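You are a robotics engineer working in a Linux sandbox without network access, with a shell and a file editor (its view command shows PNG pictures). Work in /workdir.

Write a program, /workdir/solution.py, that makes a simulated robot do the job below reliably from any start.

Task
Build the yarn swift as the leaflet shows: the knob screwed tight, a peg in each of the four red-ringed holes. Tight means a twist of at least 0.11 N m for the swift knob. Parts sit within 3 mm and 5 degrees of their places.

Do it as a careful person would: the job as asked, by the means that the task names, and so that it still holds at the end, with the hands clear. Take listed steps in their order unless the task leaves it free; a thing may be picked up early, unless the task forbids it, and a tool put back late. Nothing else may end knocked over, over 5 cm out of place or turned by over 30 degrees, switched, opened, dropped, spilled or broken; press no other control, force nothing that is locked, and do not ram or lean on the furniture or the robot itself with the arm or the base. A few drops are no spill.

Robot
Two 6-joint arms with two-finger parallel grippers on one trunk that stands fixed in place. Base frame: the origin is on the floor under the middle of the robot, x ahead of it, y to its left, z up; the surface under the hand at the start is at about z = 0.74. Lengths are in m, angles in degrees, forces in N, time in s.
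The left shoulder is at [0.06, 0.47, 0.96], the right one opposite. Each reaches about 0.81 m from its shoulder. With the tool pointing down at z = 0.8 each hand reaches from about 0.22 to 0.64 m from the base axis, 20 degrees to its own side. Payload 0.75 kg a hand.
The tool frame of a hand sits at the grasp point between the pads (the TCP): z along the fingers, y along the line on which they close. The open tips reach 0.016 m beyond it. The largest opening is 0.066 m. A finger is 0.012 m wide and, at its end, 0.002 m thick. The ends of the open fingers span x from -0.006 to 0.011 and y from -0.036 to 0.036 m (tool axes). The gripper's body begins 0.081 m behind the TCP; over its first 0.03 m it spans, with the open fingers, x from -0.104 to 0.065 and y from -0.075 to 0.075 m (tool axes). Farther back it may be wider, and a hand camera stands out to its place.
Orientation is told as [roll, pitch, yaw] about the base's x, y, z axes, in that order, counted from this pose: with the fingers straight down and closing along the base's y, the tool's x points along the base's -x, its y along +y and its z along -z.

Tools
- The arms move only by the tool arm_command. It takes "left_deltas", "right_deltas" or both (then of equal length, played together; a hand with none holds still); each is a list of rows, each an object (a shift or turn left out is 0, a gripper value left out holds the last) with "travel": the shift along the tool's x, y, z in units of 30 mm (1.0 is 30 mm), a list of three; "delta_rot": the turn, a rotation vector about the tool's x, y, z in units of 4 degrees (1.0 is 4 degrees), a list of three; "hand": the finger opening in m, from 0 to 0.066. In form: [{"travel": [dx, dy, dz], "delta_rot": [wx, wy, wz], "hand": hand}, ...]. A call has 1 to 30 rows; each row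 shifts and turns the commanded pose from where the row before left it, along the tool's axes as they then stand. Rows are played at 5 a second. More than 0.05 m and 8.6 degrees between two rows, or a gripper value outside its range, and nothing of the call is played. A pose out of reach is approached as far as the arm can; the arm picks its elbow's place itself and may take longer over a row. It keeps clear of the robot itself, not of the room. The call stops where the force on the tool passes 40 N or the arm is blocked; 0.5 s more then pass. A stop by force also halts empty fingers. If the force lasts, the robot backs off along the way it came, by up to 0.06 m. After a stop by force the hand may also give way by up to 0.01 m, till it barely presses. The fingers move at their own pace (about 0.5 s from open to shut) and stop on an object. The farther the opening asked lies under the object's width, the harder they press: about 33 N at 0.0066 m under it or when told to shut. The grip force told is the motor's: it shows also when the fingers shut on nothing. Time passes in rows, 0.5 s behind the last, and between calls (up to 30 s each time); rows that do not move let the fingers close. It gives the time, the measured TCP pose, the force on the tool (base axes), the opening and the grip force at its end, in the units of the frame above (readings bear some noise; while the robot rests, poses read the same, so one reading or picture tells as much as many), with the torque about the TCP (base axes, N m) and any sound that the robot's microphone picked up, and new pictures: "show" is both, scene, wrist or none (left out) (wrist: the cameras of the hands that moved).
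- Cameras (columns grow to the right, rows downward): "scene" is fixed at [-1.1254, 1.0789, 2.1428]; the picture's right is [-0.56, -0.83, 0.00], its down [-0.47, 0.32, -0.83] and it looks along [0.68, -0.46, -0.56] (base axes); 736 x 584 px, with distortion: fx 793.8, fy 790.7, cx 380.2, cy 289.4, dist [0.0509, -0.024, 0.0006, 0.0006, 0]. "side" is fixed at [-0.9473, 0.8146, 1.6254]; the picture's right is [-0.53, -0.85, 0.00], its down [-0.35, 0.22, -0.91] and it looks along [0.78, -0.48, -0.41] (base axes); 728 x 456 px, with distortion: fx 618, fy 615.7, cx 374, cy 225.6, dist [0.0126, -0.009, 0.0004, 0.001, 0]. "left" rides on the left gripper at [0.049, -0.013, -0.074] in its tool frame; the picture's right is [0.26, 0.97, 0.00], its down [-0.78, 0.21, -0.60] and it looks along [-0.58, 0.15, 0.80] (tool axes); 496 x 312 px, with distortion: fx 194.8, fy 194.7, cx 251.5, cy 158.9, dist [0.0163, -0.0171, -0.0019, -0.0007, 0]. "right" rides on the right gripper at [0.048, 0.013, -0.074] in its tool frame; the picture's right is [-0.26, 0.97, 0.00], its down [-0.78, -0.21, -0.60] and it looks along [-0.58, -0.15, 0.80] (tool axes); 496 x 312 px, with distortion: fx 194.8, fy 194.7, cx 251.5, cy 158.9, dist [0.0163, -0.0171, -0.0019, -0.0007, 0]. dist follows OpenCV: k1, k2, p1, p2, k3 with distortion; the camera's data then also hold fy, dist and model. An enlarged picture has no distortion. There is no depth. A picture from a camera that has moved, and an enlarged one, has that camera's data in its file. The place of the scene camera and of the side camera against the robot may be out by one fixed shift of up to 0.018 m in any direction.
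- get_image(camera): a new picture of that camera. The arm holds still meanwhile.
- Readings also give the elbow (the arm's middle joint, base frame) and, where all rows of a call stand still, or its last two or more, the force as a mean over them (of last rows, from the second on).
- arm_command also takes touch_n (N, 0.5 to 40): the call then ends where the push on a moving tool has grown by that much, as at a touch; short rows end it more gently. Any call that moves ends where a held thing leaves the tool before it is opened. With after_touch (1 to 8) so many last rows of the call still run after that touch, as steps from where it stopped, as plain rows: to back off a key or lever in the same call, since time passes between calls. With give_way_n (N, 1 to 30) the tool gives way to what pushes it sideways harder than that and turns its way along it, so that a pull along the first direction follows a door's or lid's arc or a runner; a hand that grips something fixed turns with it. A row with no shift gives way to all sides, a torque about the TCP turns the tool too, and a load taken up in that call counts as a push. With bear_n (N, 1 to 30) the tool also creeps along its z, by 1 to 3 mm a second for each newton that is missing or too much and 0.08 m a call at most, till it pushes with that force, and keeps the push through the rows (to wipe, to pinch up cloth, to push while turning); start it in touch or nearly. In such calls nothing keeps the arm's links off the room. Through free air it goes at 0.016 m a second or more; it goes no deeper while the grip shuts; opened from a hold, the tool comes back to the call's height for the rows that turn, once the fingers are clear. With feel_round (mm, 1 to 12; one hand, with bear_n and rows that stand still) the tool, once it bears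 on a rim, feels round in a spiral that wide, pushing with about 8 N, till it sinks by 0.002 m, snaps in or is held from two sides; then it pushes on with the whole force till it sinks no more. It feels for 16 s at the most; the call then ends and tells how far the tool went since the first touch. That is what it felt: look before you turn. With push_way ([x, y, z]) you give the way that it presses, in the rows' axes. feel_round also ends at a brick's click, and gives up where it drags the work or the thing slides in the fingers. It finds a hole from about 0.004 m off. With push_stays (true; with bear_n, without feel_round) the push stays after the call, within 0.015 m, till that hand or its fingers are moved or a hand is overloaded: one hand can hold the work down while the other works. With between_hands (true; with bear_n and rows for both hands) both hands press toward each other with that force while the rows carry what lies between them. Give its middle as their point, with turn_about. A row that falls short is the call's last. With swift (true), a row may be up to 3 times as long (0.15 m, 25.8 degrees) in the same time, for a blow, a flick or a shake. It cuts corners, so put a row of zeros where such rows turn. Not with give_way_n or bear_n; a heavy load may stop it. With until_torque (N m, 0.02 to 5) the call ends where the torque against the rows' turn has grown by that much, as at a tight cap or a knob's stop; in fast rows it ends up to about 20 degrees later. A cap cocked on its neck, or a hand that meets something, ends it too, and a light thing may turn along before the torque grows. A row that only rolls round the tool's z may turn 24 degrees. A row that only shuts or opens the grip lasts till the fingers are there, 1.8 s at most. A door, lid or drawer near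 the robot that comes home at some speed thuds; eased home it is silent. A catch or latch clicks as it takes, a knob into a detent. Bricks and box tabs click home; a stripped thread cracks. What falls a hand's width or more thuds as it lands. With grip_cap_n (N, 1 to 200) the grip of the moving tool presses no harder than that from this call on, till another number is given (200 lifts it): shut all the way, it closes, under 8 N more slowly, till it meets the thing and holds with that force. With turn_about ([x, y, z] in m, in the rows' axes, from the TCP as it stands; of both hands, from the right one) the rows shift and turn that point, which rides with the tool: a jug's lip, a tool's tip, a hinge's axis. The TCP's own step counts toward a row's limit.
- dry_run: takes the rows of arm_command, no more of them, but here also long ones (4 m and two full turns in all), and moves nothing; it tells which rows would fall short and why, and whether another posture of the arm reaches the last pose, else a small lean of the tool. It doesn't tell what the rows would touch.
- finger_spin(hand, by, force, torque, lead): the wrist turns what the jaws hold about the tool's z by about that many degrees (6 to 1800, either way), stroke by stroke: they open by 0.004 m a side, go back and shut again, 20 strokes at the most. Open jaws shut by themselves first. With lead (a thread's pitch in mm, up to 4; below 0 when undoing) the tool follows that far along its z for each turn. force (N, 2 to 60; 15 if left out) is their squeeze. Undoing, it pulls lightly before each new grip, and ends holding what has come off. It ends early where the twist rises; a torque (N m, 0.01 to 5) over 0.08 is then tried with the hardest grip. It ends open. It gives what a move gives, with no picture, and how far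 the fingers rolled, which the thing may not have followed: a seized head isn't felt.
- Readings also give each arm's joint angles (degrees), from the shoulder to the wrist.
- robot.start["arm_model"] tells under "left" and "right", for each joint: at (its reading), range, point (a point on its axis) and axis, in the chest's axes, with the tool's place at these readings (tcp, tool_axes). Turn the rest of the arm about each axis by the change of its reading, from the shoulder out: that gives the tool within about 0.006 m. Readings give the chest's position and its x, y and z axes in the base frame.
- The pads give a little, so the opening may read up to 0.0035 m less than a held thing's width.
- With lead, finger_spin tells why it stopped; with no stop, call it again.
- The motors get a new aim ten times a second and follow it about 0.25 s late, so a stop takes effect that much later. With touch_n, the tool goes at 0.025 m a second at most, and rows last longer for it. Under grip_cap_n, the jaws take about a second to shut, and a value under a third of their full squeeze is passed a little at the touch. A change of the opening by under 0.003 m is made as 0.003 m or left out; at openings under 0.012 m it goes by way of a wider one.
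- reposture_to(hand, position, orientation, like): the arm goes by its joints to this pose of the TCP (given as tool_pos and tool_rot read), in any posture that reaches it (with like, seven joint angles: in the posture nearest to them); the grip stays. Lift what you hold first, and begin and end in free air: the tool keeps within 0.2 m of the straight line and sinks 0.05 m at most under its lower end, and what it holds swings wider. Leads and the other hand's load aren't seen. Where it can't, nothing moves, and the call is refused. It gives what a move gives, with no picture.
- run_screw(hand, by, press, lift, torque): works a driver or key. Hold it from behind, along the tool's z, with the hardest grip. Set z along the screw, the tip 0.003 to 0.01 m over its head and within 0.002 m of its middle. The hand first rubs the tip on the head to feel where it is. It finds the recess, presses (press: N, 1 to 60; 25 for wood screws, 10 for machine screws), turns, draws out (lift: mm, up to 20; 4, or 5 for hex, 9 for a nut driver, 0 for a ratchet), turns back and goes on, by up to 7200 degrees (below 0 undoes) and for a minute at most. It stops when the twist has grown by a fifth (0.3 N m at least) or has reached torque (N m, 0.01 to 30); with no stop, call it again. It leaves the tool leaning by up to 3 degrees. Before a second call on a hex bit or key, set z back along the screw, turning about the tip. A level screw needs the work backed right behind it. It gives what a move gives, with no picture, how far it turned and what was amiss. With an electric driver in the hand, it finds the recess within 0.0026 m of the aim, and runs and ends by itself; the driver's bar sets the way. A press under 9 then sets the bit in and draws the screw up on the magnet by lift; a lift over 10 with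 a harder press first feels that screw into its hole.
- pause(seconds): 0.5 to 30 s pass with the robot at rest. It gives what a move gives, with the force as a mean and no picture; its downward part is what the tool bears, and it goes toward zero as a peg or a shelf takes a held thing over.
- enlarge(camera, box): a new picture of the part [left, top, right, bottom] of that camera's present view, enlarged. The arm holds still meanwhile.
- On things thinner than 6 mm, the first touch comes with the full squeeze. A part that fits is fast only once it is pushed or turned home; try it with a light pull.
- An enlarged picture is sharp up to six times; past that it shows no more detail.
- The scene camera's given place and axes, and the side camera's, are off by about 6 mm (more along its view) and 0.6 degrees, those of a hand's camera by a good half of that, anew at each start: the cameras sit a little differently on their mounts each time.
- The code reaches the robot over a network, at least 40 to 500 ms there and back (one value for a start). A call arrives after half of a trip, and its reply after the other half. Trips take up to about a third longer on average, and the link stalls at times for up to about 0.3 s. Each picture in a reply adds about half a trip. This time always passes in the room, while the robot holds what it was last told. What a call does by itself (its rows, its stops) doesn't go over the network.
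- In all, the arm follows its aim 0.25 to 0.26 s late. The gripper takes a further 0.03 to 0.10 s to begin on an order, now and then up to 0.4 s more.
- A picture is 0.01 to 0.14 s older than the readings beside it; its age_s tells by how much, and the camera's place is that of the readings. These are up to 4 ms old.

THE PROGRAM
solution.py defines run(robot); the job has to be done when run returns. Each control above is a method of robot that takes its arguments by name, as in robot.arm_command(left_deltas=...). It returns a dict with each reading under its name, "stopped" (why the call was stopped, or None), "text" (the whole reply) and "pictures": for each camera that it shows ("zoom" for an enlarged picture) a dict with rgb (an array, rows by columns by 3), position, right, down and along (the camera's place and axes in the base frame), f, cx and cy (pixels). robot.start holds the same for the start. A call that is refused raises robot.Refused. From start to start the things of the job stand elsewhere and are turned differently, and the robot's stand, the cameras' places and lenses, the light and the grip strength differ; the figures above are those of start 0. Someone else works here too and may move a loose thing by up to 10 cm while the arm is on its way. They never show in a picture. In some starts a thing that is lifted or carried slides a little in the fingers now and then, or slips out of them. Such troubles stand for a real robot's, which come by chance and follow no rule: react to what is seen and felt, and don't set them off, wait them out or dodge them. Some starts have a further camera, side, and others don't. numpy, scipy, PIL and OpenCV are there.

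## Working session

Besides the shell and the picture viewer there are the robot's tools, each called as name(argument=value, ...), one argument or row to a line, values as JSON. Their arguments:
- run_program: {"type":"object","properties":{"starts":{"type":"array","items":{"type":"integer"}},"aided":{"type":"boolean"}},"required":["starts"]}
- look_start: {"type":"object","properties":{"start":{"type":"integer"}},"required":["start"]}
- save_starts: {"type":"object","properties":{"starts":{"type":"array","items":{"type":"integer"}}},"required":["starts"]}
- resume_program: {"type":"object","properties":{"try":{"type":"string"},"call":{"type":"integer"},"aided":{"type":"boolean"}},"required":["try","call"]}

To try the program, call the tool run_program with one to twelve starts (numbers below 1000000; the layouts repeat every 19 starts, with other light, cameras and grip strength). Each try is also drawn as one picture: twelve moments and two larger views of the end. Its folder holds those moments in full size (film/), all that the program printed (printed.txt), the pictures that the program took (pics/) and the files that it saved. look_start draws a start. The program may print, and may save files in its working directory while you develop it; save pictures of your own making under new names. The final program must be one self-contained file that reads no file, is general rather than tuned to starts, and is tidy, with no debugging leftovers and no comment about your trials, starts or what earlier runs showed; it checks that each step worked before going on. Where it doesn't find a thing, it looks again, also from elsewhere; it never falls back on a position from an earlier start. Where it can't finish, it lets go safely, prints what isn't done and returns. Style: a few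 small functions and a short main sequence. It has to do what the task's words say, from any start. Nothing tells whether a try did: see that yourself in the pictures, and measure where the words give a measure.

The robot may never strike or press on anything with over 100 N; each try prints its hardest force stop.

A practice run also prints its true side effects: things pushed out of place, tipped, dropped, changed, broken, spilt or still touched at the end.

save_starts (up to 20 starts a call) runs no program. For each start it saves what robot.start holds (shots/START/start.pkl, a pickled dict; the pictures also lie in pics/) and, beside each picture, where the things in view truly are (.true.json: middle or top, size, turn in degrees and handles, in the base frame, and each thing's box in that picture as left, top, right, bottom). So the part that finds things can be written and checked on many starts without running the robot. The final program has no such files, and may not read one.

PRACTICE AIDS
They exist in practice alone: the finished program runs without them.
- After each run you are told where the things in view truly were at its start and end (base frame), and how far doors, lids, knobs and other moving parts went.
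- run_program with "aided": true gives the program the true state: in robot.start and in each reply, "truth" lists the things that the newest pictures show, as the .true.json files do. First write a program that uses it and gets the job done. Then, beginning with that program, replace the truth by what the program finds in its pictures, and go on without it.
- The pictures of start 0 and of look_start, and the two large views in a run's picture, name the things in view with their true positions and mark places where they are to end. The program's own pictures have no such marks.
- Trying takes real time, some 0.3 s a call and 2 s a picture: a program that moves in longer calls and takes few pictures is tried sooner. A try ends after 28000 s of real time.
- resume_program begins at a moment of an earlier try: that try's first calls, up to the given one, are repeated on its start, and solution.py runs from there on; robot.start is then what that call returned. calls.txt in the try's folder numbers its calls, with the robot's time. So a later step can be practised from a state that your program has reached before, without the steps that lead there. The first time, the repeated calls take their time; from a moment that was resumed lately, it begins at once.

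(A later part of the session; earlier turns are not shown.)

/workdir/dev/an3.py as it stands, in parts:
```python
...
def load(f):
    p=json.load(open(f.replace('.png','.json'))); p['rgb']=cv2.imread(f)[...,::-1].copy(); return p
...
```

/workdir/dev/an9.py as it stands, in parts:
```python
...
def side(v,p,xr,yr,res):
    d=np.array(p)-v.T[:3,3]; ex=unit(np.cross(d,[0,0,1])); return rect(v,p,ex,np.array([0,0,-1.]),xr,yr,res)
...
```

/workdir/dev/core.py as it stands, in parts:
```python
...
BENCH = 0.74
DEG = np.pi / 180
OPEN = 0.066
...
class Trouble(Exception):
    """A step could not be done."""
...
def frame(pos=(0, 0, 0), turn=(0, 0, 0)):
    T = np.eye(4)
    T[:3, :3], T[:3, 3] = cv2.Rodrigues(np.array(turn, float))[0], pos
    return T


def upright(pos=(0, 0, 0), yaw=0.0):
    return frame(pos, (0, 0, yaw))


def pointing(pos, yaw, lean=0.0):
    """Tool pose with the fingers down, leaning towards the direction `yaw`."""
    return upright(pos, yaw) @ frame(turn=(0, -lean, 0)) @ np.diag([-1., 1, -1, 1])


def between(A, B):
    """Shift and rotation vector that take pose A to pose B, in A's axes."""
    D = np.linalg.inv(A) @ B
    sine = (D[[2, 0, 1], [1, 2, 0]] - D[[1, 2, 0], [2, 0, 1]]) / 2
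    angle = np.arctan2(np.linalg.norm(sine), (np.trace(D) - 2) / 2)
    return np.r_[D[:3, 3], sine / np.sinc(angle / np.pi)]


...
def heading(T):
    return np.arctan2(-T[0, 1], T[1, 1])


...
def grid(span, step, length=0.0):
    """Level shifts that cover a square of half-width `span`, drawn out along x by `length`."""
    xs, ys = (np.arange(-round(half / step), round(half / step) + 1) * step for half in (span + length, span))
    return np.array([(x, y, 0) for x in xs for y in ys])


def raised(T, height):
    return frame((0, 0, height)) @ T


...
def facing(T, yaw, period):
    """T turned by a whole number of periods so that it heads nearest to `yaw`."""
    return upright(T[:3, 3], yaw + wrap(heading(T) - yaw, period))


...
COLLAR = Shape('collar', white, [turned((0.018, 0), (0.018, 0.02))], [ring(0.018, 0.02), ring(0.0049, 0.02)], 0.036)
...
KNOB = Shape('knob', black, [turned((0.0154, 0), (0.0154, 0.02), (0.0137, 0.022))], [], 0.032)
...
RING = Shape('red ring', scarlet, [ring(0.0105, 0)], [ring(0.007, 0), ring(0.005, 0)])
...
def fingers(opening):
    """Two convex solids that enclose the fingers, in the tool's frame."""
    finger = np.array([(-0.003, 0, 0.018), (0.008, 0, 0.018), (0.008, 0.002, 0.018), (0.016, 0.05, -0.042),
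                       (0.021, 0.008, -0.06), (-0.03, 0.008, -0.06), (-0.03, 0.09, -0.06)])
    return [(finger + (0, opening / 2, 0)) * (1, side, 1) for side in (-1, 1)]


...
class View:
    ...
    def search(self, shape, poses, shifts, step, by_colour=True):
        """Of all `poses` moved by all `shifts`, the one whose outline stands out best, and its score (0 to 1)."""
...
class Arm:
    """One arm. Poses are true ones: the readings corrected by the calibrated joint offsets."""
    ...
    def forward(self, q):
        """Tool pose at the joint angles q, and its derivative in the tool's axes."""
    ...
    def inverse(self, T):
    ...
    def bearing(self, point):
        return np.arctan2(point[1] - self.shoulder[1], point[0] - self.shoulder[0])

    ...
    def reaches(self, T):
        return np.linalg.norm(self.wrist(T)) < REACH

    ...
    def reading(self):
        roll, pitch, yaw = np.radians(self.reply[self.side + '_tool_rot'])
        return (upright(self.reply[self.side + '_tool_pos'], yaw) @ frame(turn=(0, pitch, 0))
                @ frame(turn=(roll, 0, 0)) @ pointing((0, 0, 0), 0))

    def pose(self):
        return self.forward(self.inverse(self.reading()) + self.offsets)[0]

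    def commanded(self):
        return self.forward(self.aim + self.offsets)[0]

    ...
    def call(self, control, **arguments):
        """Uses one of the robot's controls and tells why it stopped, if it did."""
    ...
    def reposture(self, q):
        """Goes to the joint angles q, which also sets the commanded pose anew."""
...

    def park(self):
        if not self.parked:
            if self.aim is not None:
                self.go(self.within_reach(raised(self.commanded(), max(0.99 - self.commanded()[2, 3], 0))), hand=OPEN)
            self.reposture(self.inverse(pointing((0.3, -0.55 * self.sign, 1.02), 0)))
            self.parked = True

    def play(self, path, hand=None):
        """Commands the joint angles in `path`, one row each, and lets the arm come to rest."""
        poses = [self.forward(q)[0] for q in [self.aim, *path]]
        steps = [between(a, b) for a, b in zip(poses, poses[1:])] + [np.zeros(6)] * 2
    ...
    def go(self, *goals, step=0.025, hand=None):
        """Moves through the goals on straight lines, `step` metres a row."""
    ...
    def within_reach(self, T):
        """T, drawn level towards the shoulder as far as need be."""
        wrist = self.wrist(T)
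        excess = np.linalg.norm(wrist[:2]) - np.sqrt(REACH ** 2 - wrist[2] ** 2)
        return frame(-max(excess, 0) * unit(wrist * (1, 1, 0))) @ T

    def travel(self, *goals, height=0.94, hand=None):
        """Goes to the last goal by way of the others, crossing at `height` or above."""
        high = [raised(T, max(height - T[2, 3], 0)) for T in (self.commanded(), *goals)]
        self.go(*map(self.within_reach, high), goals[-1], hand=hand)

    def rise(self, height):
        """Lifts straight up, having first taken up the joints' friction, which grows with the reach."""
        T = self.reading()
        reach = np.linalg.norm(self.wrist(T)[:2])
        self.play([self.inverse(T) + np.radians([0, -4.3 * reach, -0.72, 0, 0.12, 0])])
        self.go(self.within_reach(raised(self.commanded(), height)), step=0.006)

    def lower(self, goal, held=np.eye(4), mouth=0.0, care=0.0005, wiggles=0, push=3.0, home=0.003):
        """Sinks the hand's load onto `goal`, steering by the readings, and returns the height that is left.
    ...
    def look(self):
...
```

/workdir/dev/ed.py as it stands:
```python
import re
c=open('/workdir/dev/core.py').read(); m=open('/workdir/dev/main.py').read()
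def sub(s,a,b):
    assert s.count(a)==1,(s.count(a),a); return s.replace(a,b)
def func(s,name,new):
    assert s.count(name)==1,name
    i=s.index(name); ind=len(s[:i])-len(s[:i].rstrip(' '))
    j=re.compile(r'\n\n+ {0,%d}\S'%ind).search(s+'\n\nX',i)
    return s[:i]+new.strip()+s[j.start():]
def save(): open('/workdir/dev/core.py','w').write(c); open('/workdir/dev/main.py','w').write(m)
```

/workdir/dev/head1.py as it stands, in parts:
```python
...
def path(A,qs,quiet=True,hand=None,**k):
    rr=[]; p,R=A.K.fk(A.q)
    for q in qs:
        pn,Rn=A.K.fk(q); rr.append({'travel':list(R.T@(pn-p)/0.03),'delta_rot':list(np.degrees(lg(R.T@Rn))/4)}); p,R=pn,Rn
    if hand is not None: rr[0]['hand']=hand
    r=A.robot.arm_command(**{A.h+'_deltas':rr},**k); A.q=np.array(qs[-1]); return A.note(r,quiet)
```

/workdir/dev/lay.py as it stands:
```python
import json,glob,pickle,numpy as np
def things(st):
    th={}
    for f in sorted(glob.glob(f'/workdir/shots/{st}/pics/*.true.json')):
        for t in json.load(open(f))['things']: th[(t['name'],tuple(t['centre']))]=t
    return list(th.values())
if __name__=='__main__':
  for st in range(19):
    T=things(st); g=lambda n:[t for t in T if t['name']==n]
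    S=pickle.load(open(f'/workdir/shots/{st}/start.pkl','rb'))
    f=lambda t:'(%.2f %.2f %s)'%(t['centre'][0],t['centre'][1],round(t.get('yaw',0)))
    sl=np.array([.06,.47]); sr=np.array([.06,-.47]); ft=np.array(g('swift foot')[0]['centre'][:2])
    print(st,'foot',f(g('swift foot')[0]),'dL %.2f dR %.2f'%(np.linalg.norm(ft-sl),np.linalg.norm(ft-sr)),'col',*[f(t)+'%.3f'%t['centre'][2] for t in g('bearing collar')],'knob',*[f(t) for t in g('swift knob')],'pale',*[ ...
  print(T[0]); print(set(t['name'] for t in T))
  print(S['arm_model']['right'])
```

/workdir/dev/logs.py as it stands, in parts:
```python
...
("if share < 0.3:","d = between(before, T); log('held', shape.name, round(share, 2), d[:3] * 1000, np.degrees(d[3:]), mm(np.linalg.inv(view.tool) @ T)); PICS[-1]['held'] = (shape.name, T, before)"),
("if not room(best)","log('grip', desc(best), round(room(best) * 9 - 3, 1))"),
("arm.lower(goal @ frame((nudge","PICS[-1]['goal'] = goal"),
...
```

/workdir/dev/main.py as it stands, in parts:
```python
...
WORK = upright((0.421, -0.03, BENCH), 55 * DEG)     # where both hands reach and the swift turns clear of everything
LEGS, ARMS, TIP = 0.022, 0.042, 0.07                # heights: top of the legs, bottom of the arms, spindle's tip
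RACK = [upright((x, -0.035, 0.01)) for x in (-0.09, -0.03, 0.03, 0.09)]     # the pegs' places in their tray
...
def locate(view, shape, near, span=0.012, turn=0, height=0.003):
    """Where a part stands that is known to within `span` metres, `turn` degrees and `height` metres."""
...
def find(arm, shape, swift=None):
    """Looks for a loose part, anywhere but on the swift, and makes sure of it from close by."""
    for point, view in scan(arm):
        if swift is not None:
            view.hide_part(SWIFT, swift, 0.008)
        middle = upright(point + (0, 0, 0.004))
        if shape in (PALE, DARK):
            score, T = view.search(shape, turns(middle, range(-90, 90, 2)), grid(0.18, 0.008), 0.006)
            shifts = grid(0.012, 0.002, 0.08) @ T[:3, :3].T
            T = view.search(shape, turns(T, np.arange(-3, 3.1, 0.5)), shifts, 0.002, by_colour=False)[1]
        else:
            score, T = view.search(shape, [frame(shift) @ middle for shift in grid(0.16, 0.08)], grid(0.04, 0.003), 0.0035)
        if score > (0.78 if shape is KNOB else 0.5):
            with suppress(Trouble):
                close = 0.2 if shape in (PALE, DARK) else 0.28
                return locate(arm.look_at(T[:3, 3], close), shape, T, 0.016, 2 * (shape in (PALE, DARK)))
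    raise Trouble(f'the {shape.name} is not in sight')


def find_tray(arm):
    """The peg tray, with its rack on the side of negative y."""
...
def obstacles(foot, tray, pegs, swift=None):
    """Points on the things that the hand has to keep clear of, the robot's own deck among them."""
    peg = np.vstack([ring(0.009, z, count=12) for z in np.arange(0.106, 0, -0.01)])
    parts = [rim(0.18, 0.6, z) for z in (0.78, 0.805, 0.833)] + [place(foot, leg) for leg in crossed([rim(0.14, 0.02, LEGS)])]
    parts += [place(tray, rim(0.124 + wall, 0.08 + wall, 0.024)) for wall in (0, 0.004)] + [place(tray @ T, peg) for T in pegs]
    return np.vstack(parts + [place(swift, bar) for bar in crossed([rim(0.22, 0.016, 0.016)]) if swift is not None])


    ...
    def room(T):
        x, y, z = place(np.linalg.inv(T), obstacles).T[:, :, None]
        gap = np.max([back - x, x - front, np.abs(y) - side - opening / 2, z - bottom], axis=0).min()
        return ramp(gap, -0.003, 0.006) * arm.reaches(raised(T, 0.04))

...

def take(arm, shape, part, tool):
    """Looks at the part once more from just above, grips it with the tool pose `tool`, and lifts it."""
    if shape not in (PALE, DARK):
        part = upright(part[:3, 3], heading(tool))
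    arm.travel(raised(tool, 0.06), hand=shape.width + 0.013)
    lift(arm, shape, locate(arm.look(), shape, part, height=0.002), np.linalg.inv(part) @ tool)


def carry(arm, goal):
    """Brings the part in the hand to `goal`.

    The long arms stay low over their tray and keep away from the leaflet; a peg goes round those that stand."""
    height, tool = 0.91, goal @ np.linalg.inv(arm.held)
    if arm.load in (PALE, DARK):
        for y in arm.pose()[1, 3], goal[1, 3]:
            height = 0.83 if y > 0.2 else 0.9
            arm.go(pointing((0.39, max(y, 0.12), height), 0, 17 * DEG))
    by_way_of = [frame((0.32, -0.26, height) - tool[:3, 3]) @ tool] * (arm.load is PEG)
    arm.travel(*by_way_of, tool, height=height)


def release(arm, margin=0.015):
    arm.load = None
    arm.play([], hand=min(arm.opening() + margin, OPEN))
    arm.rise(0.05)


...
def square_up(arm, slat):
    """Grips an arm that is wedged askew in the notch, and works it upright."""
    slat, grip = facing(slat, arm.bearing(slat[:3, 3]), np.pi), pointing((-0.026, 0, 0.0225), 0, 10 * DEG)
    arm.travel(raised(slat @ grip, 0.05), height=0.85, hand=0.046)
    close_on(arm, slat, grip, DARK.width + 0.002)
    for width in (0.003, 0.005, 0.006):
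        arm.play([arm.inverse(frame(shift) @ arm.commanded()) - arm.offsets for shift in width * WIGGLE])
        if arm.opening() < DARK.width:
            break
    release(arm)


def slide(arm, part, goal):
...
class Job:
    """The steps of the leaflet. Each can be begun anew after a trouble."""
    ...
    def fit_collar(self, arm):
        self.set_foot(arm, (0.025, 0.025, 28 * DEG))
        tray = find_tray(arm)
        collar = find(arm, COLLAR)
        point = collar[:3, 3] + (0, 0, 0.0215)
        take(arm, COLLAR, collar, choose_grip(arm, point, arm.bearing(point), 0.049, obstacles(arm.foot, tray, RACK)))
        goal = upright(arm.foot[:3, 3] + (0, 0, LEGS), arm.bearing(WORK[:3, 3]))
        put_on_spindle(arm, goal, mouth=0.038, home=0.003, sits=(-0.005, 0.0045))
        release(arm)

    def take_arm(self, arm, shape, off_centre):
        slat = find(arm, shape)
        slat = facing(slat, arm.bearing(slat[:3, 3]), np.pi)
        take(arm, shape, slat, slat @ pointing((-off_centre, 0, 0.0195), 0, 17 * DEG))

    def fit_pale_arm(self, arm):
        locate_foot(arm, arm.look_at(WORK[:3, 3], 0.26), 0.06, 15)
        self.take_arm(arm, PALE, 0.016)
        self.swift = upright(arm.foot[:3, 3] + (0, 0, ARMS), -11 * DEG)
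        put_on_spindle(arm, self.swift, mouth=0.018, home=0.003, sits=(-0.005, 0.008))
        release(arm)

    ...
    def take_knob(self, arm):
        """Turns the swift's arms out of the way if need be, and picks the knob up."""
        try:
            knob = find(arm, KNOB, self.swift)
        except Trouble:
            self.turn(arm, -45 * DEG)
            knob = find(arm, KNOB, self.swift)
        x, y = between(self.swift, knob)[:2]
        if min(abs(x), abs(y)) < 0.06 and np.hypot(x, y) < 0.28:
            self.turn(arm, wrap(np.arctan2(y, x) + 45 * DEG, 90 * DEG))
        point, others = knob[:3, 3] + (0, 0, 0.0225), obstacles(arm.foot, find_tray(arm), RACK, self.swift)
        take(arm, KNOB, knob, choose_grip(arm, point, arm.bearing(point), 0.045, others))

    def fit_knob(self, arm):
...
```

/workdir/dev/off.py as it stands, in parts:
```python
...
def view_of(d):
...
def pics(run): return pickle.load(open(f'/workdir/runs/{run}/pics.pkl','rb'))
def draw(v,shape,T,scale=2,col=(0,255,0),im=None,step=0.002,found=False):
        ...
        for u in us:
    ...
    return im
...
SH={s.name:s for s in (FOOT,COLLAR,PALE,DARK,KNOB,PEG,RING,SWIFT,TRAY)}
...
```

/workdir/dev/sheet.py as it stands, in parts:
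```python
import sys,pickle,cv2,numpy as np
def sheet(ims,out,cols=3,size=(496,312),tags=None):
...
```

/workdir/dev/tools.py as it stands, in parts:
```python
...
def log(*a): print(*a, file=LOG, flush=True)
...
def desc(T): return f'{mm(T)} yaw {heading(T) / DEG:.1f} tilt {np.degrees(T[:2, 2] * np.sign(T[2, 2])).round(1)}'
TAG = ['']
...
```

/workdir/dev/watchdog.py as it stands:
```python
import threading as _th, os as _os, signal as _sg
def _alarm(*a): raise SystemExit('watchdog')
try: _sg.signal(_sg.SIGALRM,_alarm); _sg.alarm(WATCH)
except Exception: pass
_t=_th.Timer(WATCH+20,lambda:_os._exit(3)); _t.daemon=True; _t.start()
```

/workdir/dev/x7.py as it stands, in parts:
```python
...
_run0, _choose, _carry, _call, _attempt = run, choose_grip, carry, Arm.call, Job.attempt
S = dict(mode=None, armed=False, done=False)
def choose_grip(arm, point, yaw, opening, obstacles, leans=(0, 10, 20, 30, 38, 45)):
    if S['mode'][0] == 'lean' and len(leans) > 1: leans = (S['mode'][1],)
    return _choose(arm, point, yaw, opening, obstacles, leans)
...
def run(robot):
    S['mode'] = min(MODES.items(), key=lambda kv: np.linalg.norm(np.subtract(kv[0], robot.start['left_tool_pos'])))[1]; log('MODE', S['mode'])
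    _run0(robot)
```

```bash
cd /workdir; for r in 026_start2 026_start4 026_start6 026_start8; do echo "## $r"; grep -vE "^(   |foot [0-9])" runs/$r/log.txt | awk '/TROUBLE/{f=1} f' | sed -e 's/tilt \[-\?0\. \+-\?0\.\]//' -e 's/  */ /g' | cut -c1-120 | grep -v "^foot at"; done; cat > dev/t15.py <<'E'
exec(open('/workdir/dev/off.py').read())
ims=[];tags=[]
for run in ('026_start2','026_start4','026_start6','026_start8','026_start9','022_start40'):
    P=pics(run); idx=[i for i,p in enumerate(P) if 'lying' in p and p['lying'][0] in('pale arm','dark arm') and p['opening']>0.06 and p['tool'][2,3]<0.9]
    i=idx[-1]; v=view_of(P[i]); n,T,_=P[i]['lying']; ims.append(draw(v,SH[n],T,1.3,step=0.01)); tags.append(f'{run} {i}')
sheet(ims,'/workdir/pics/sheet.png',size=(600,378),tags=tags)
E
python3 dev/t15.py
```

```text
## 026_start2
TROUBLE dropped on purpose 388.8
find pale arm 0.42 [399.3 227.7 744. ] yaw 2.5 
find pale arm 0.37 [375.7 254.6 744. ] yaw 87.5 
find pale arm 0.72 [407.9 226. 744. ] yaw 4.0 
lying pale arm 0.57 [414. 225. 738.1] yaw 4.1 tilt [-0.1 0. ]
lying pale arm 0.61 [405.7 225.6 749.5] yaw 4.6 tilt [-0.3 -0. ]
held pale arm 0.71 [-3.15 0.18 -0.62] [ 0.12 -4.8 0.24] [-5.8 0.2 22.9]
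held pale arm 0.74 [ 0.07 -0.05 0.06] [ 0. 0.11 -0. ] [-5.8 0.1 22.9]
held pale arm 0.75 [-0.19 -0.1 0.48] [ 0. -0.11 -0.05] [-5.8 0. 22.4]
SEAT pale arm nudge 0 left 0.8 off [-1.84 0.1 ] F 4.6
END 547
## 026_start4
TROUBLE dropped on purpose 294.1
find pale arm 0.25 [571.9 126. 744. ] yaw 86.5 
find pale arm 0.24 [594. 484. 744.] yaw 1.0 
find pale arm 0.62 [409.8 105.9 744. ] yaw 5.5 
lying pale arm 0.69 [415. 100.9 731.5] yaw 5.1 
lying pale arm 0.75 [405.7 102.5 740.7] yaw 5.1 tilt [-0.2 -0. ]
held pale arm 0.69 [-0.29 0.03 -0.98] [-0. -0.37 0.2 ] [-8.7 0. 22.8]
held pale arm 0.64 [-3.14 -0.05 -1.97] [-0.12 1.66 0.27] [-5.1 -0. 23.8]
held pale arm 0.61 [ 0.09 -0. 0.19] [-0. -0.19 0.04] [-5.3 -0. 23.6]
SEAT pale arm nudge 0 left 20.4 off [ 0.73 -1.18] F 6.7
held pale arm 0.61 [ 0.07 -0. -0.08] [-0. -0.01 0.01] [-5.3 -0. 23.7]
held pale arm 0.63 [ 5. -0.07 2.57] [-0.06 -4.99 0.27] [-10.9 -0.1 22.9]
SEAT pale arm nudge -0.0015 left 1.7 off [1.69 1.35] F 0.7
END 576
## 026_start6
TROUBLE dropped on purpose 400.8
lying pale arm 0.61 [426.1 -31.8 782.1] yaw -10.7 
find dark arm 0.56 [418.1 229.1 744. ] yaw 2.0 
lying dark arm 0.73 [417.9 224.8 737.9] yaw 2.1 tilt [0.1 0. ]
lying dark arm 0.81 [417.8 224.7 738.3] yaw 2.0 tilt [0.1 0. ]
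held dark arm 0.77 [-0.15 0.27 0.26] [-0. -0.07 0.1 ] [-19.6 0.3 27. ]
held dark arm 0.77 [0.07 0.06 0.04] [-0. 0.08 0.01] [-19.6 0.3 27. ]
held dark arm 0.61 [ 0.21 -1.03 -0.41] [ 0. 0.53 -0.2 ] [-19.7 -0.7 27.4]
SEAT dark arm nudge 0 left 8.5 off [-0.19 -0.69] F 6.9
END 648
## 026_start8
TROUBLE dropped on purpose 426.8
lying pale arm 0.75 [418.5 -31.4 782.1] yaw -11.2 tilt [ 0.1 -0. ]
find dark arm 0.67 [410.2 147.7 744. ] yaw 1.0 
lying dark arm 0.87 [408.8 143. 740. ] yaw 0.7 tilt [ 0.1 -0. ]
lying dark arm 0.93 [408.6 142.5 739.2] yaw 0.7 tilt [ 0.1 -0. ]
held dark arm 0.91 [-0.07 0.51 0.1 ] [-0. 0.04 0.03] [-19.1 0.5 25.5]
held dark arm 0.87 [-0.14 0.05 -0.05] [0.03 0.03 0.02] [-19. 0.6 25.5]
held dark arm 0.81 [ 0.1 -0.04 0.2 ] [0. 0.1 0.02] [-19.1 0.5 25.3]
SEAT dark arm nudge 0 left -0.5 off [-1.28 -1.51] F 1.5
END 592
```

View /workdir/pics/sheet.png

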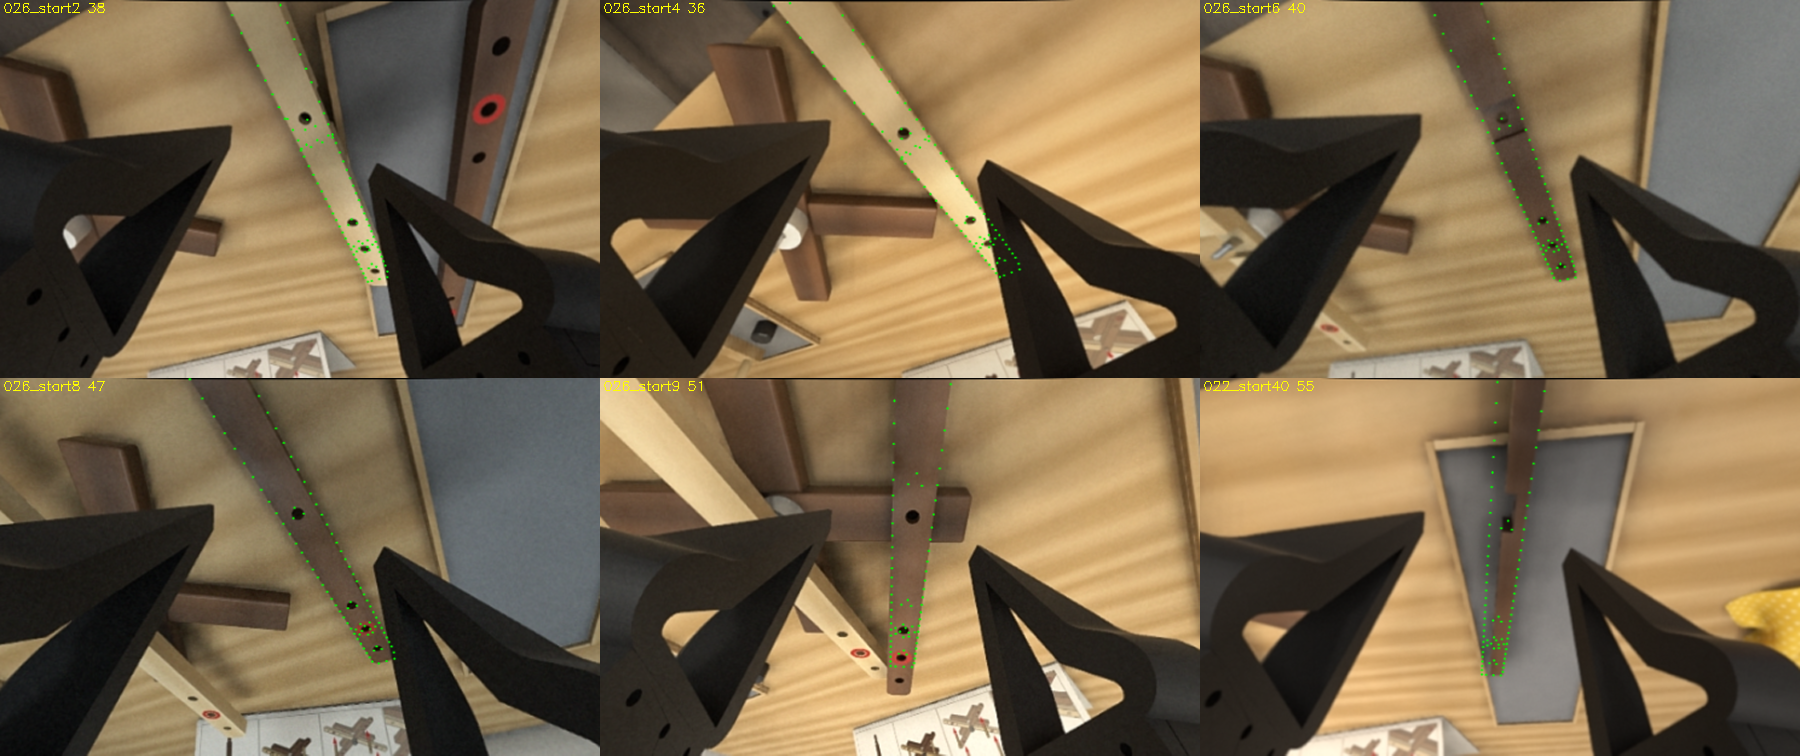

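```bash
cd /workdir; cat > dev/t16.py <<'E'
exec(open('/workdir/dev/off.py').read())
class Fake: start=pickle.load(open('/workdir/shots/0/start.pkl','rb'))
a=Arm(Fake,'left'); print(Fake.start['arm_model']['left']['range'])
for lean in (0,8,17):
  for roll in (0,-15,-30,-40,30,40):
    out=[]
    for y in (0.11,0.17):
        T=upright((0.40,y,BENCH),10*DEG)@frame((0,0,0.026),(roll*DEG,0,0))@pointing((0,0,0),0,lean*DEG)
        try: out.append(f"{np.degrees(a.inverse(T)).round(0)} {a.reaches(T)}")
        except Trouble: out.append('no')
    print(lean,roll,*out)
E
python3 dev/t16.py
cat > dev/t17.py <<'E'
exec(open('/workdir/dev/off.py').read())
from multiprocessing import Pool
def one(run):
    P=pics(run); out=[]
    for i,p in enumerate(P[:-1]):
        q=P[i+1]
        if p['side']=='left' and 'lying' in p and p['lying'][0] in('pale arm','dark arm') and p['tool'][2,3]>0.97 and 'lying' in q and q['lying'][0]==p['lying'][0] and q['tool'][2,3]<0.92:
            T=facing(q['lying'][1],0,np.pi); s=[]
            for d in (p,q,P[i+2]):
                v=view_of(d); s+=[max(v.search(RING,[T@upright((x,0,0.016))],grid(0.008,0.001,0.03)@T[:3,:3].T,0.0012)[0] for x in(-0.15,0.15))]
            out.append(f"{p['lying'][0][:4]} {np.round(s,2)}")
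    return run+' '+' '.join(out)
with Pool(8) as p: print('\n'.join(p.map(one,sorted(os.path.basename(r) for r in glob.glob('/workdir/runs/02[56]_*'))+['022_start40'])))
E
OMP_NUM_THREADS=1 python3 dev/t17.py
```

```text
[[-175.0, 175.0], [-104.0, 70.0], [0.0, 0.0], [2.0, 178.0], [-175.0, 175.0], [-105.0, 126.0], [-175.0, 175.0]]
0 0 [47. 43. 82.  0. 55. 57.] True [41. 37. 94.  0. 49. 51.] True
0 -15 [43. 38. 94. 15. 37. 42.] True [ 37.  33. 105.  19.  33.  32.] True
0 -30 [ 39.  36. 105.  51.  25.   5.] True [ 32.  32. 113.  59.  26. -10.] True
0 -40 [ 36.  36. 109.  84.  27. -29.] True [ 29.  33. 117.  86.  30. -40.] True
0 30 [ 52.  65.  44. -14.  98.  63.] False [ 48.  53.  67. -15.  86.  63.] True
0 40 no [ 50.  61.  56. -19.  99.  63.] True
8 0 [49. 41. 86. -9. 49. 65.] True [ 44.  35.  99. -10.  42.  61.] True
8 -15 [46. 36. 99.  3. 28. 54.] True [ 40.  31. 110.   9.  23.  44.] True
8 -30 [ 42.  34. 109.  54.  14.   4.] True [ 35.  30. 118.  72.  15. -21.] True
8 -40 [ 39.  35. 114. 107.  19. -49.] True [ 32.  31. 122. 109.  24. -59.] True
8 30 [ 54.  61.  52. -20.  91.  66.] True [ 51.  51.  73. -22.  80.  67.] True
8 40 [ 56.  72.  33. -24. 108.  62.] False [ 52.  58.  62. -25.  93.  65.] True
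17 0 [ 53.  40.  91. -22.  44.  78.] True [ 48.  34. 104. -25.  36.  77.] True
17 -15 [ 50.  35. 103. -20.  22.  79.] True [ 44.  30. 114. -19.  15.  74.] True
17 -30 [ 46.  33. 112.  75.   1. -14.] True no
17 -40 no [ 36.  31. 126. 144.  22. -89.] True
17 30 [ 57.  58.  59. -27.  85.  70.] True [ 53.  49.  79. -29.  75.  72.] True
17 40 [ 58.  67.  45. -30.  99.  66.] False [ 55.  55.  69. -32.  87.  70.] True
025_start59 pale [0.79 0.94 0.88] dark [0.8  0.62 0.68]
025_start61 pale [0.86 0.88 0.82] dark [0.78 0.53 0.6 ]
025_start62 pale [0.67 0.81 0.62] dark [0.66 0.6  0.68]
025_start64 pale [0.89 0.91 0.81] dark [0.76 0.59 0.7 ]
025_start65 pale [0.7  0.94 0.87] dark [0.67 0.68 0.69]
025_start66 pale [0.79 0.93 0.81] dark [0.77 0.58 0.64]
025_start67 pale [0.87 0.89 0.82] dark [0.67 0.55 0.67]
025_start70 pale [0.6  0.75 0.54] dark [0.74 0.66 0.71]
025_start71 pale [0.92 0.93 0.88] dark [0.83 0.68 0.69]
025_start73 pale [0.86 0.94 0.88] dark [0.79 0.65 0.69]
025_start74 pale [0.89 0.85 0.71] dark [0.81 0.63 0.69]
025_start75 pale [0.8  0.89 0.77] dark [0.78 0.59 0.66]
026_start1 pale [0.92 0.88 0.8 ] dark [0.73 0.59 0.67]
026_start10 
026_start11 pale [0.84 0.93 0.87] dark [0.77 0.64 0.7 ]
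026_start12 pale [0.88 0.93 0.85] dark [0.81 0.66 0.69]
026_start13 pale [0.8  0.93 0.82] dark [0.72 0.65 0.69]
026_start2 pale [0.6  0.91 0.8 ] pale [0. 0. 0.]
026_start3 pale [0.86 0.91 0.84] dark [0.82 0.61 0.68]
026_start4 pale [0.89 0.92 0.84] pale [0.   0.03 0.01]
026_start6 pale [0.6  0.69 0.5 ] dark [0.7  0.51 0.53] dark [0.05 0.07 0.11]
026_start7 
026_start8 pale [0.73 0.93 0.87] dark [0.83 0.66 0.73] dark [0.63 0.7  0.74]
026_start9 pale [0.81 0.94 0.81] pale [0.83 0.93 0.83] dark [0.7  0.64 0.68] dark [0.87 0.19 0.25]
022_start40 pale [0.46 0.66 0.45] pale [0.44 0.71 0.52] dark [0.75 0.63 0.69] dark [0.31 0.   0.  ] dark [0.36 0.   0.  ] dark [0.37 0.   0.  ]
```

```bash
cd /workdir; python3 - <<'E'
exec(open('/workdir/dev/ed.py').read())
m=sub(m,"leans=(0, 10, 20, 30, 38, 45)","leans=(0, 10, 20, 28, 36)")
m=sub(m,"LEGS, ARMS, TIP =","FREE = upright((0.42, 0.125, BENCH), 10 * DEG)      # a bare strip between the foot and the long tray\nLEGS, ARMS, TIP =")
m=func(m,"def take(",'''
def take_round(arm, shape, part, obstacles):
    """Looks at the collar or knob once more from just above, grips it and lifts it."""
    point, opening = part[:3, 3] + (0, 0, 0.022), shape.width + 0.013
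    tool = choose_grip(arm, point, arm.bearing(point), opening, obstacles)
    part = upright(part[:3, 3], heading(tool))
    arm.travel(raised(tool, 0.06), hand=opening)
    lift(arm, shape, locate(arm.look(), shape, part, height=0.002), np.linalg.inv(part) @ tool)


def take_slat(arm, shape, off_centre):
    """Finds an arm of the swift, makes sure that its red rings face up, and lifts it."""
    slat = find(arm, shape)
    slat, grip = facing(slat, arm.bearing(slat[:3, 3]), np.pi), pointing((-off_centre, 0, 0.0195), 0, 17 * DEG)
    arm.travel(raised(slat @ grip, 0.06), hand=shape.width + 0.013)
    view, along = arm.look(), grid(0.008, 0.001, 0.04) @ slat[:3, :3].T
    if view.search(RING, [slat @ upright((0.15, 0, 0.016))], along, 0.0012)[0] < 0.25:
        roll_over(arm, shape, slat)
        raise Trouble(f'the {shape.name} lay the wrong way up')
    lift(arm, shape, locate(view, shape, slat, height=0.002), grip)


def roll_over(arm, shape, slat):
    """Stands a fallen arm aslant on one edge on the bare bench, and draws it over with the loosened fingers."""
    grip, aslant = pointing((0, 0, 0.0195), 0), frame((0, 0, 0.026), (-40 * DEG, 0, 0)) @ pointing((0, 0, 0), 0)
    arm.go(raised(slat @ grip, 0.05), hand=0.05)
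    arm.lower(slat, np.linalg.inv(grip), mouth=0.02, care=0.002)
    arm.play([], hand=0.0)
    arm.load, arm.held, arm.origin = shape, np.linalg.inv(grip), slat
    arm.rise(0.035)
    carry(arm, raised(FREE, 0.06))
    arm.go(raised(FREE @ aslant, 0.04), step=0.012)
    arm.lower(FREE, np.linalg.inv(aslant), care=0.002)
    arm.play([], hand=0.032)
    arm.go(frame(FREE[:3, :3] @ (0, 0.055, 0.004)) @ arm.commanded(), step=0.004)
    release(arm, 0)
''')
m=sub(m,"arm.go(pointing((0.39, max(y, 0.12), height), 0, 17 * DEG))","arm.go(upright((0.41, max(y, 0.12), height - 0.02)) @ np.linalg.inv(arm.held))")
m=sub(m,"""        tray = find_tray(arm)
        collar = find(arm, COLLAR)
        point = collar[:3, 3] + (0, 0, 0.0215)
        take(arm, COLLAR, collar, choose_grip(arm, point, arm.bearing(point), 0.049, obstacles(arm.foot, tray, RACK)))
""","""        others = obstacles(arm.foot, find_tray(arm), RACK)
        take_round(arm, COLLAR, find(arm, COLLAR), others)
""")
m=sub(m,"""    def take_arm(self, arm, shape, off_centre):
        slat = find(arm, shape)
        slat = facing(slat, arm.bearing(slat[:3, 3]), np.pi)
        take(arm, shape, slat, slat @ pointing((-off_centre, 0, 0.0195), 0, 17 * DEG))

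""","")
m=m.replace("self.take_arm(arm,","take_slat(arm,")
m=sub(m,"""        point, others = knob[:3, 3] + (0, 0, 0.0225), obstacles(arm.foot, find_tray(arm), RACK, self.swift)
        take(arm, KNOB, knob, choose_grip(arm, point, arm.bearing(point), 0.045, others))
""","""        take_round(arm, KNOB, knob, obstacles(arm.foot, find_tray(arm), RACK, self.swift))
""")
c=func(c,"def park(",'''
    def park(self):
        """Goes straight up and then off to the side."""
        if not self.parked:
            T = self.reading()
            row = {'travel': (T[2, :3] * max(0.99 - T[2, 3], 0) / 0.3).tolist(), 'hand': OPEN}
            self.call('arm_command', **{self.side + '_deltas': [row] * 10})
            self.reposture(self.inverse(pointing((0.3, -0.55 * self.sign, 1.02), 0)))
            self.parked = True
''')
m=sub(m,"""    release(arm)
    arm.park()
""","""    with suppress(Trouble):
        release(arm)
    arm.park()
""")
save()
import pickle
modes={1:('pale arm','roll'),2:('pale arm','roll'),9:('dark arm','roll'),5:('dark arm','roll'),
 0:('pale arm',0,.5),3:('pale arm',0,.9),14:('pale arm',1,.3),7:('pale arm',2,.6),15:('dark arm',0,.5),16:('dark arm',0,.9),17:('dark arm',1,.4),18:('dark arm',2,.9)}
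M={tuple(pickle.load(open(f'/workdir/shots/{k}/start.pkl','rb'))['left_tool_pos']):v for k,v in modes.items()}
open('/workdir/dev/x8.py','w').write(f'''

MODES={M!r}
'''+'''_run0, _carry, _attempt, _lift, _roll_over = run, carry, Job.attempt, lift, roll_over
S = dict(mode=None, armed=False, done=False, n=0)
def lift(arm, shape, part, grip):
    if S['mode'] == (shape.name, 'roll') and not S['done']:
        S['done'] = True; roll_over(arm, shape, part); raise Trouble('rolled on purpose')
    _lift(arm, shape, part, grip)
def roll_over(arm, shape, slat):
    log('ROLL', desc(slat)); _roll_over(arm, shape, slat)
def carry(arm, goal):
    S['armed'] = not S['done'] and arm.load.name == S['mode'][0]
    try: _carry(arm, goal)
    finally: S['armed'] = False
_play2 = Arm.play
def play(self, path, hand=None):
    if S['armed']:
        S['n'] += 1
        if S['n'] > S['mode'][1]:
            S['armed'], S['done'], k = False, True, int(len(path) * S['mode'][2])
            path = path[:k + 2]; poses = [self.forward(q)[0] for q in [self.aim, *path]]
            steps = [between(a, b) for a, b in zip(poses, poses[1:])] + [np.zeros(6)] * 4
            rows = [{'travel': (s[:3] / 0.03).tolist(), 'delta_rot': (s[3:] / (4 * DEG)).tolist()} for s in steps]
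            rows[min(k, len(rows) - 5)]['hand'] = self.opening() + 0.003; rows[-2]['hand'] = 0.0
            for i in range(0, len(rows), 30): self.call('arm_command', **{self.side + '_deltas': rows[i:i + 30]})
            self.aim = self.inverse(self.reading()); log('DROPPED', desc(self.pose()))
            raise Trouble('dropped')
    _play2(self, path, hand)
Arm.play = play
def attempt(self, arm, step, *a):
    return _attempt(self, arm, step, *a) and TAG[0] != 'joint'
Job.attempt = attempt
def run(robot):
    S['mode'] = min(MODES.items(), key=lambda kv: np.linalg.norm(np.subtract(kv[0], robot.start['left_tool_pos'])))[1]; log('MODE', S['mode'])
    _run0(robot)
''')
s=open('/workdir/dev/logs.py').read()
s=s.replace('("if not room(best)"','("if view.search(RING, [slat","log(\'face\', round(view.search(RING, [slat @ upright((0.15, 0, 0.016))], along, 0.0012)[0], 2)); PICS[-1][\'lying\'] = (shape.name, slat, slat)"),\n("if not room(best)"')
open('/workdir/dev/logs.py','w').write(s)
E
python3 dev/logs.py 9000 x8 && timeout 550 python3 dev/mock3.py 1 2 9 5 0 3 14 7 15 16 17 18 | grep -v "slow\|Not done: joint"
```

```text
Trouble: rolled on purpose.
UNREACHABLE right [ 0.43 -0.03  0.98]
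UNREACHABLE right [ 0.43 -0.03  0.99]
1 ok 351 calls 12.3 s
UNREACHABLE right [ 0.43 -0.02  0.98]
UNREACHABLE right [ 0.43 -0.02  0.99]
Trouble: rolled on purpose.
UNREACHABLE right [ 0.43 -0.03  0.98]
UNREACHABLE right [ 0.43 -0.03  0.99]
2 ok 351 calls 11.4 s
UNREACHABLE right [ 0.43 -0.02  0.98]
UNREACHABLE right [ 0.43 -0.02  0.99]
Trouble: rolled on purpose.
UNREACHABLE right [ 0.43 -0.03  0.98]
UNREACHABLE right [ 0.43 -0.03  0.99]
9 ok 351 calls 11.9 s
Trouble: rolled on purpose.
UNREACHABLE right [ 0.43 -0.03  0.98]
UNREACHABLE right [ 0.43 -0.03  0.99]
5 ok 351 calls 12.4 s
UNREACHABLE right [ 0.43 -0.02  0.98]
UNREACHABLE right [ 0.43 -0.02  0.99]
Trouble: dropped.
UNREACHABLE right [ 0.43 -0.03  0.98]
UNREACHABLE right [ 0.43 -0.03  0.99]
0 ok 349 calls 13.5 s
UNREACHABLE right [ 0.43 -0.02  0.98]
UNREACHABLE right [ 0.43 -0.02  0.99]
Trouble: dropped.
UNREACHABLE right [ 0.43 -0.03  0.98]
UNREACHABLE right [ 0.43 -0.03  0.99]
3 ok 349 calls 14.0 s
UNREACHABLE right [ 0.43 -0.02  0.98]
UNREACHABLE right [ 0.43 -0.02  0.99]
Trouble: dropped.
UNREACHABLE right [ 0.43 -0.03  0.98]
UNREACHABLE right [ 0.43 -0.03  0.99]
14 ok 350 calls 16.4 s
UNREACHABLE right [ 0.43 -0.02  0.98]
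UNREACHABLE right [ 0.43 -0.02  0.99]
Trouble: dropped.
UNREACHABLE right [ 0.43 -0.03  0.98]
UNREACHABLE right [ 0.43 -0.03  0.99]
7 ok 351 calls 15.0 s
UNREACHABLE right [ 0.43 -0.02  0.98]
UNREACHABLE right [ 0.43 -0.02  0.99]
Trouble: dropped.
UNREACHABLE right [ 0.43 -0.03  0.98]
UNREACHABLE right [ 0.43 -0.03  0.99]
15 ok 349 calls 16.2 s
UNREACHABLE right [ 0.43 -0.02  0.98]
UNREACHABLE right [ 0.43 -0.02  0.99]
Trouble: dropped.
UNREACHABLE right [ 0.43 -0.03  0.98]
UNREACHABLE right [ 0.43 -0.03  0.99]
16 ok 349 calls 16.4 s
Trouble: dropped.
UNREACHABLE right [ 0.43 -0.03  0.98]
UNREACHABLE right [ 0.43 -0.03  0.99]
17 ok 350 calls 15.7 s
UNREACHABLE right [ 0.43 -0.02  0.98]
UNREACHABLE right [ 0.43 -0.02  0.99]
Trouble: dropped.
UNREACHABLE right [ 0.43 -0.03  0.98]
UNREACHABLE right [ 0.43 -0.03  0.99]
18 ok 351 calls 15.7 s
```

```bash
cd /workdir; python3 - <<'E'
exec(open('/workdir/dev/ed.py').read())
c=func(c,"def park(",'''
    def park(self):
        """Goes straight up and then off to the side."""
        if not self.parked:
            if self.aim is not None:
                self.go(self.within_reach(raised(self.commanded(), max(0.99 - self.commanded()[2, 3], 0))), hand=OPEN)
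            self.reposture(self.inverse(pointing((0.3, -0.55 * self.sign, 1.02), 0)))
            self.parked = True
''')
m=sub(m,"""    with suppress(Trouble):
        release(arm)
    arm.park()
""","""    release(arm)
    arm.park()
""")
save()
E
python3 dev/logs.py 9000 x8 && timeout 550 python3 dev/mock3.py 1 2 9 5 0 3 14 7 15 16 17 18 | grep -v "slow\|Not done: joint\|^Trouble: [rd]"
```

```text
1 ok 349 calls 15.0 s
2 ok 349 calls 14.3 s
9 ok 349 calls 15.6 s
5 ok 349 calls 15.8 s
0 ok 347 calls 15.4 s
3 ok 347 calls 14.2 s
14 ok 348 calls 15.0 s
7 ok 349 calls 18.4 s
15 ok 347 calls 14.3 s
16 ok 347 calls 15.6 s
17 ok 348 calls 14.3 s
18 ok 349 calls 15.2 s
```

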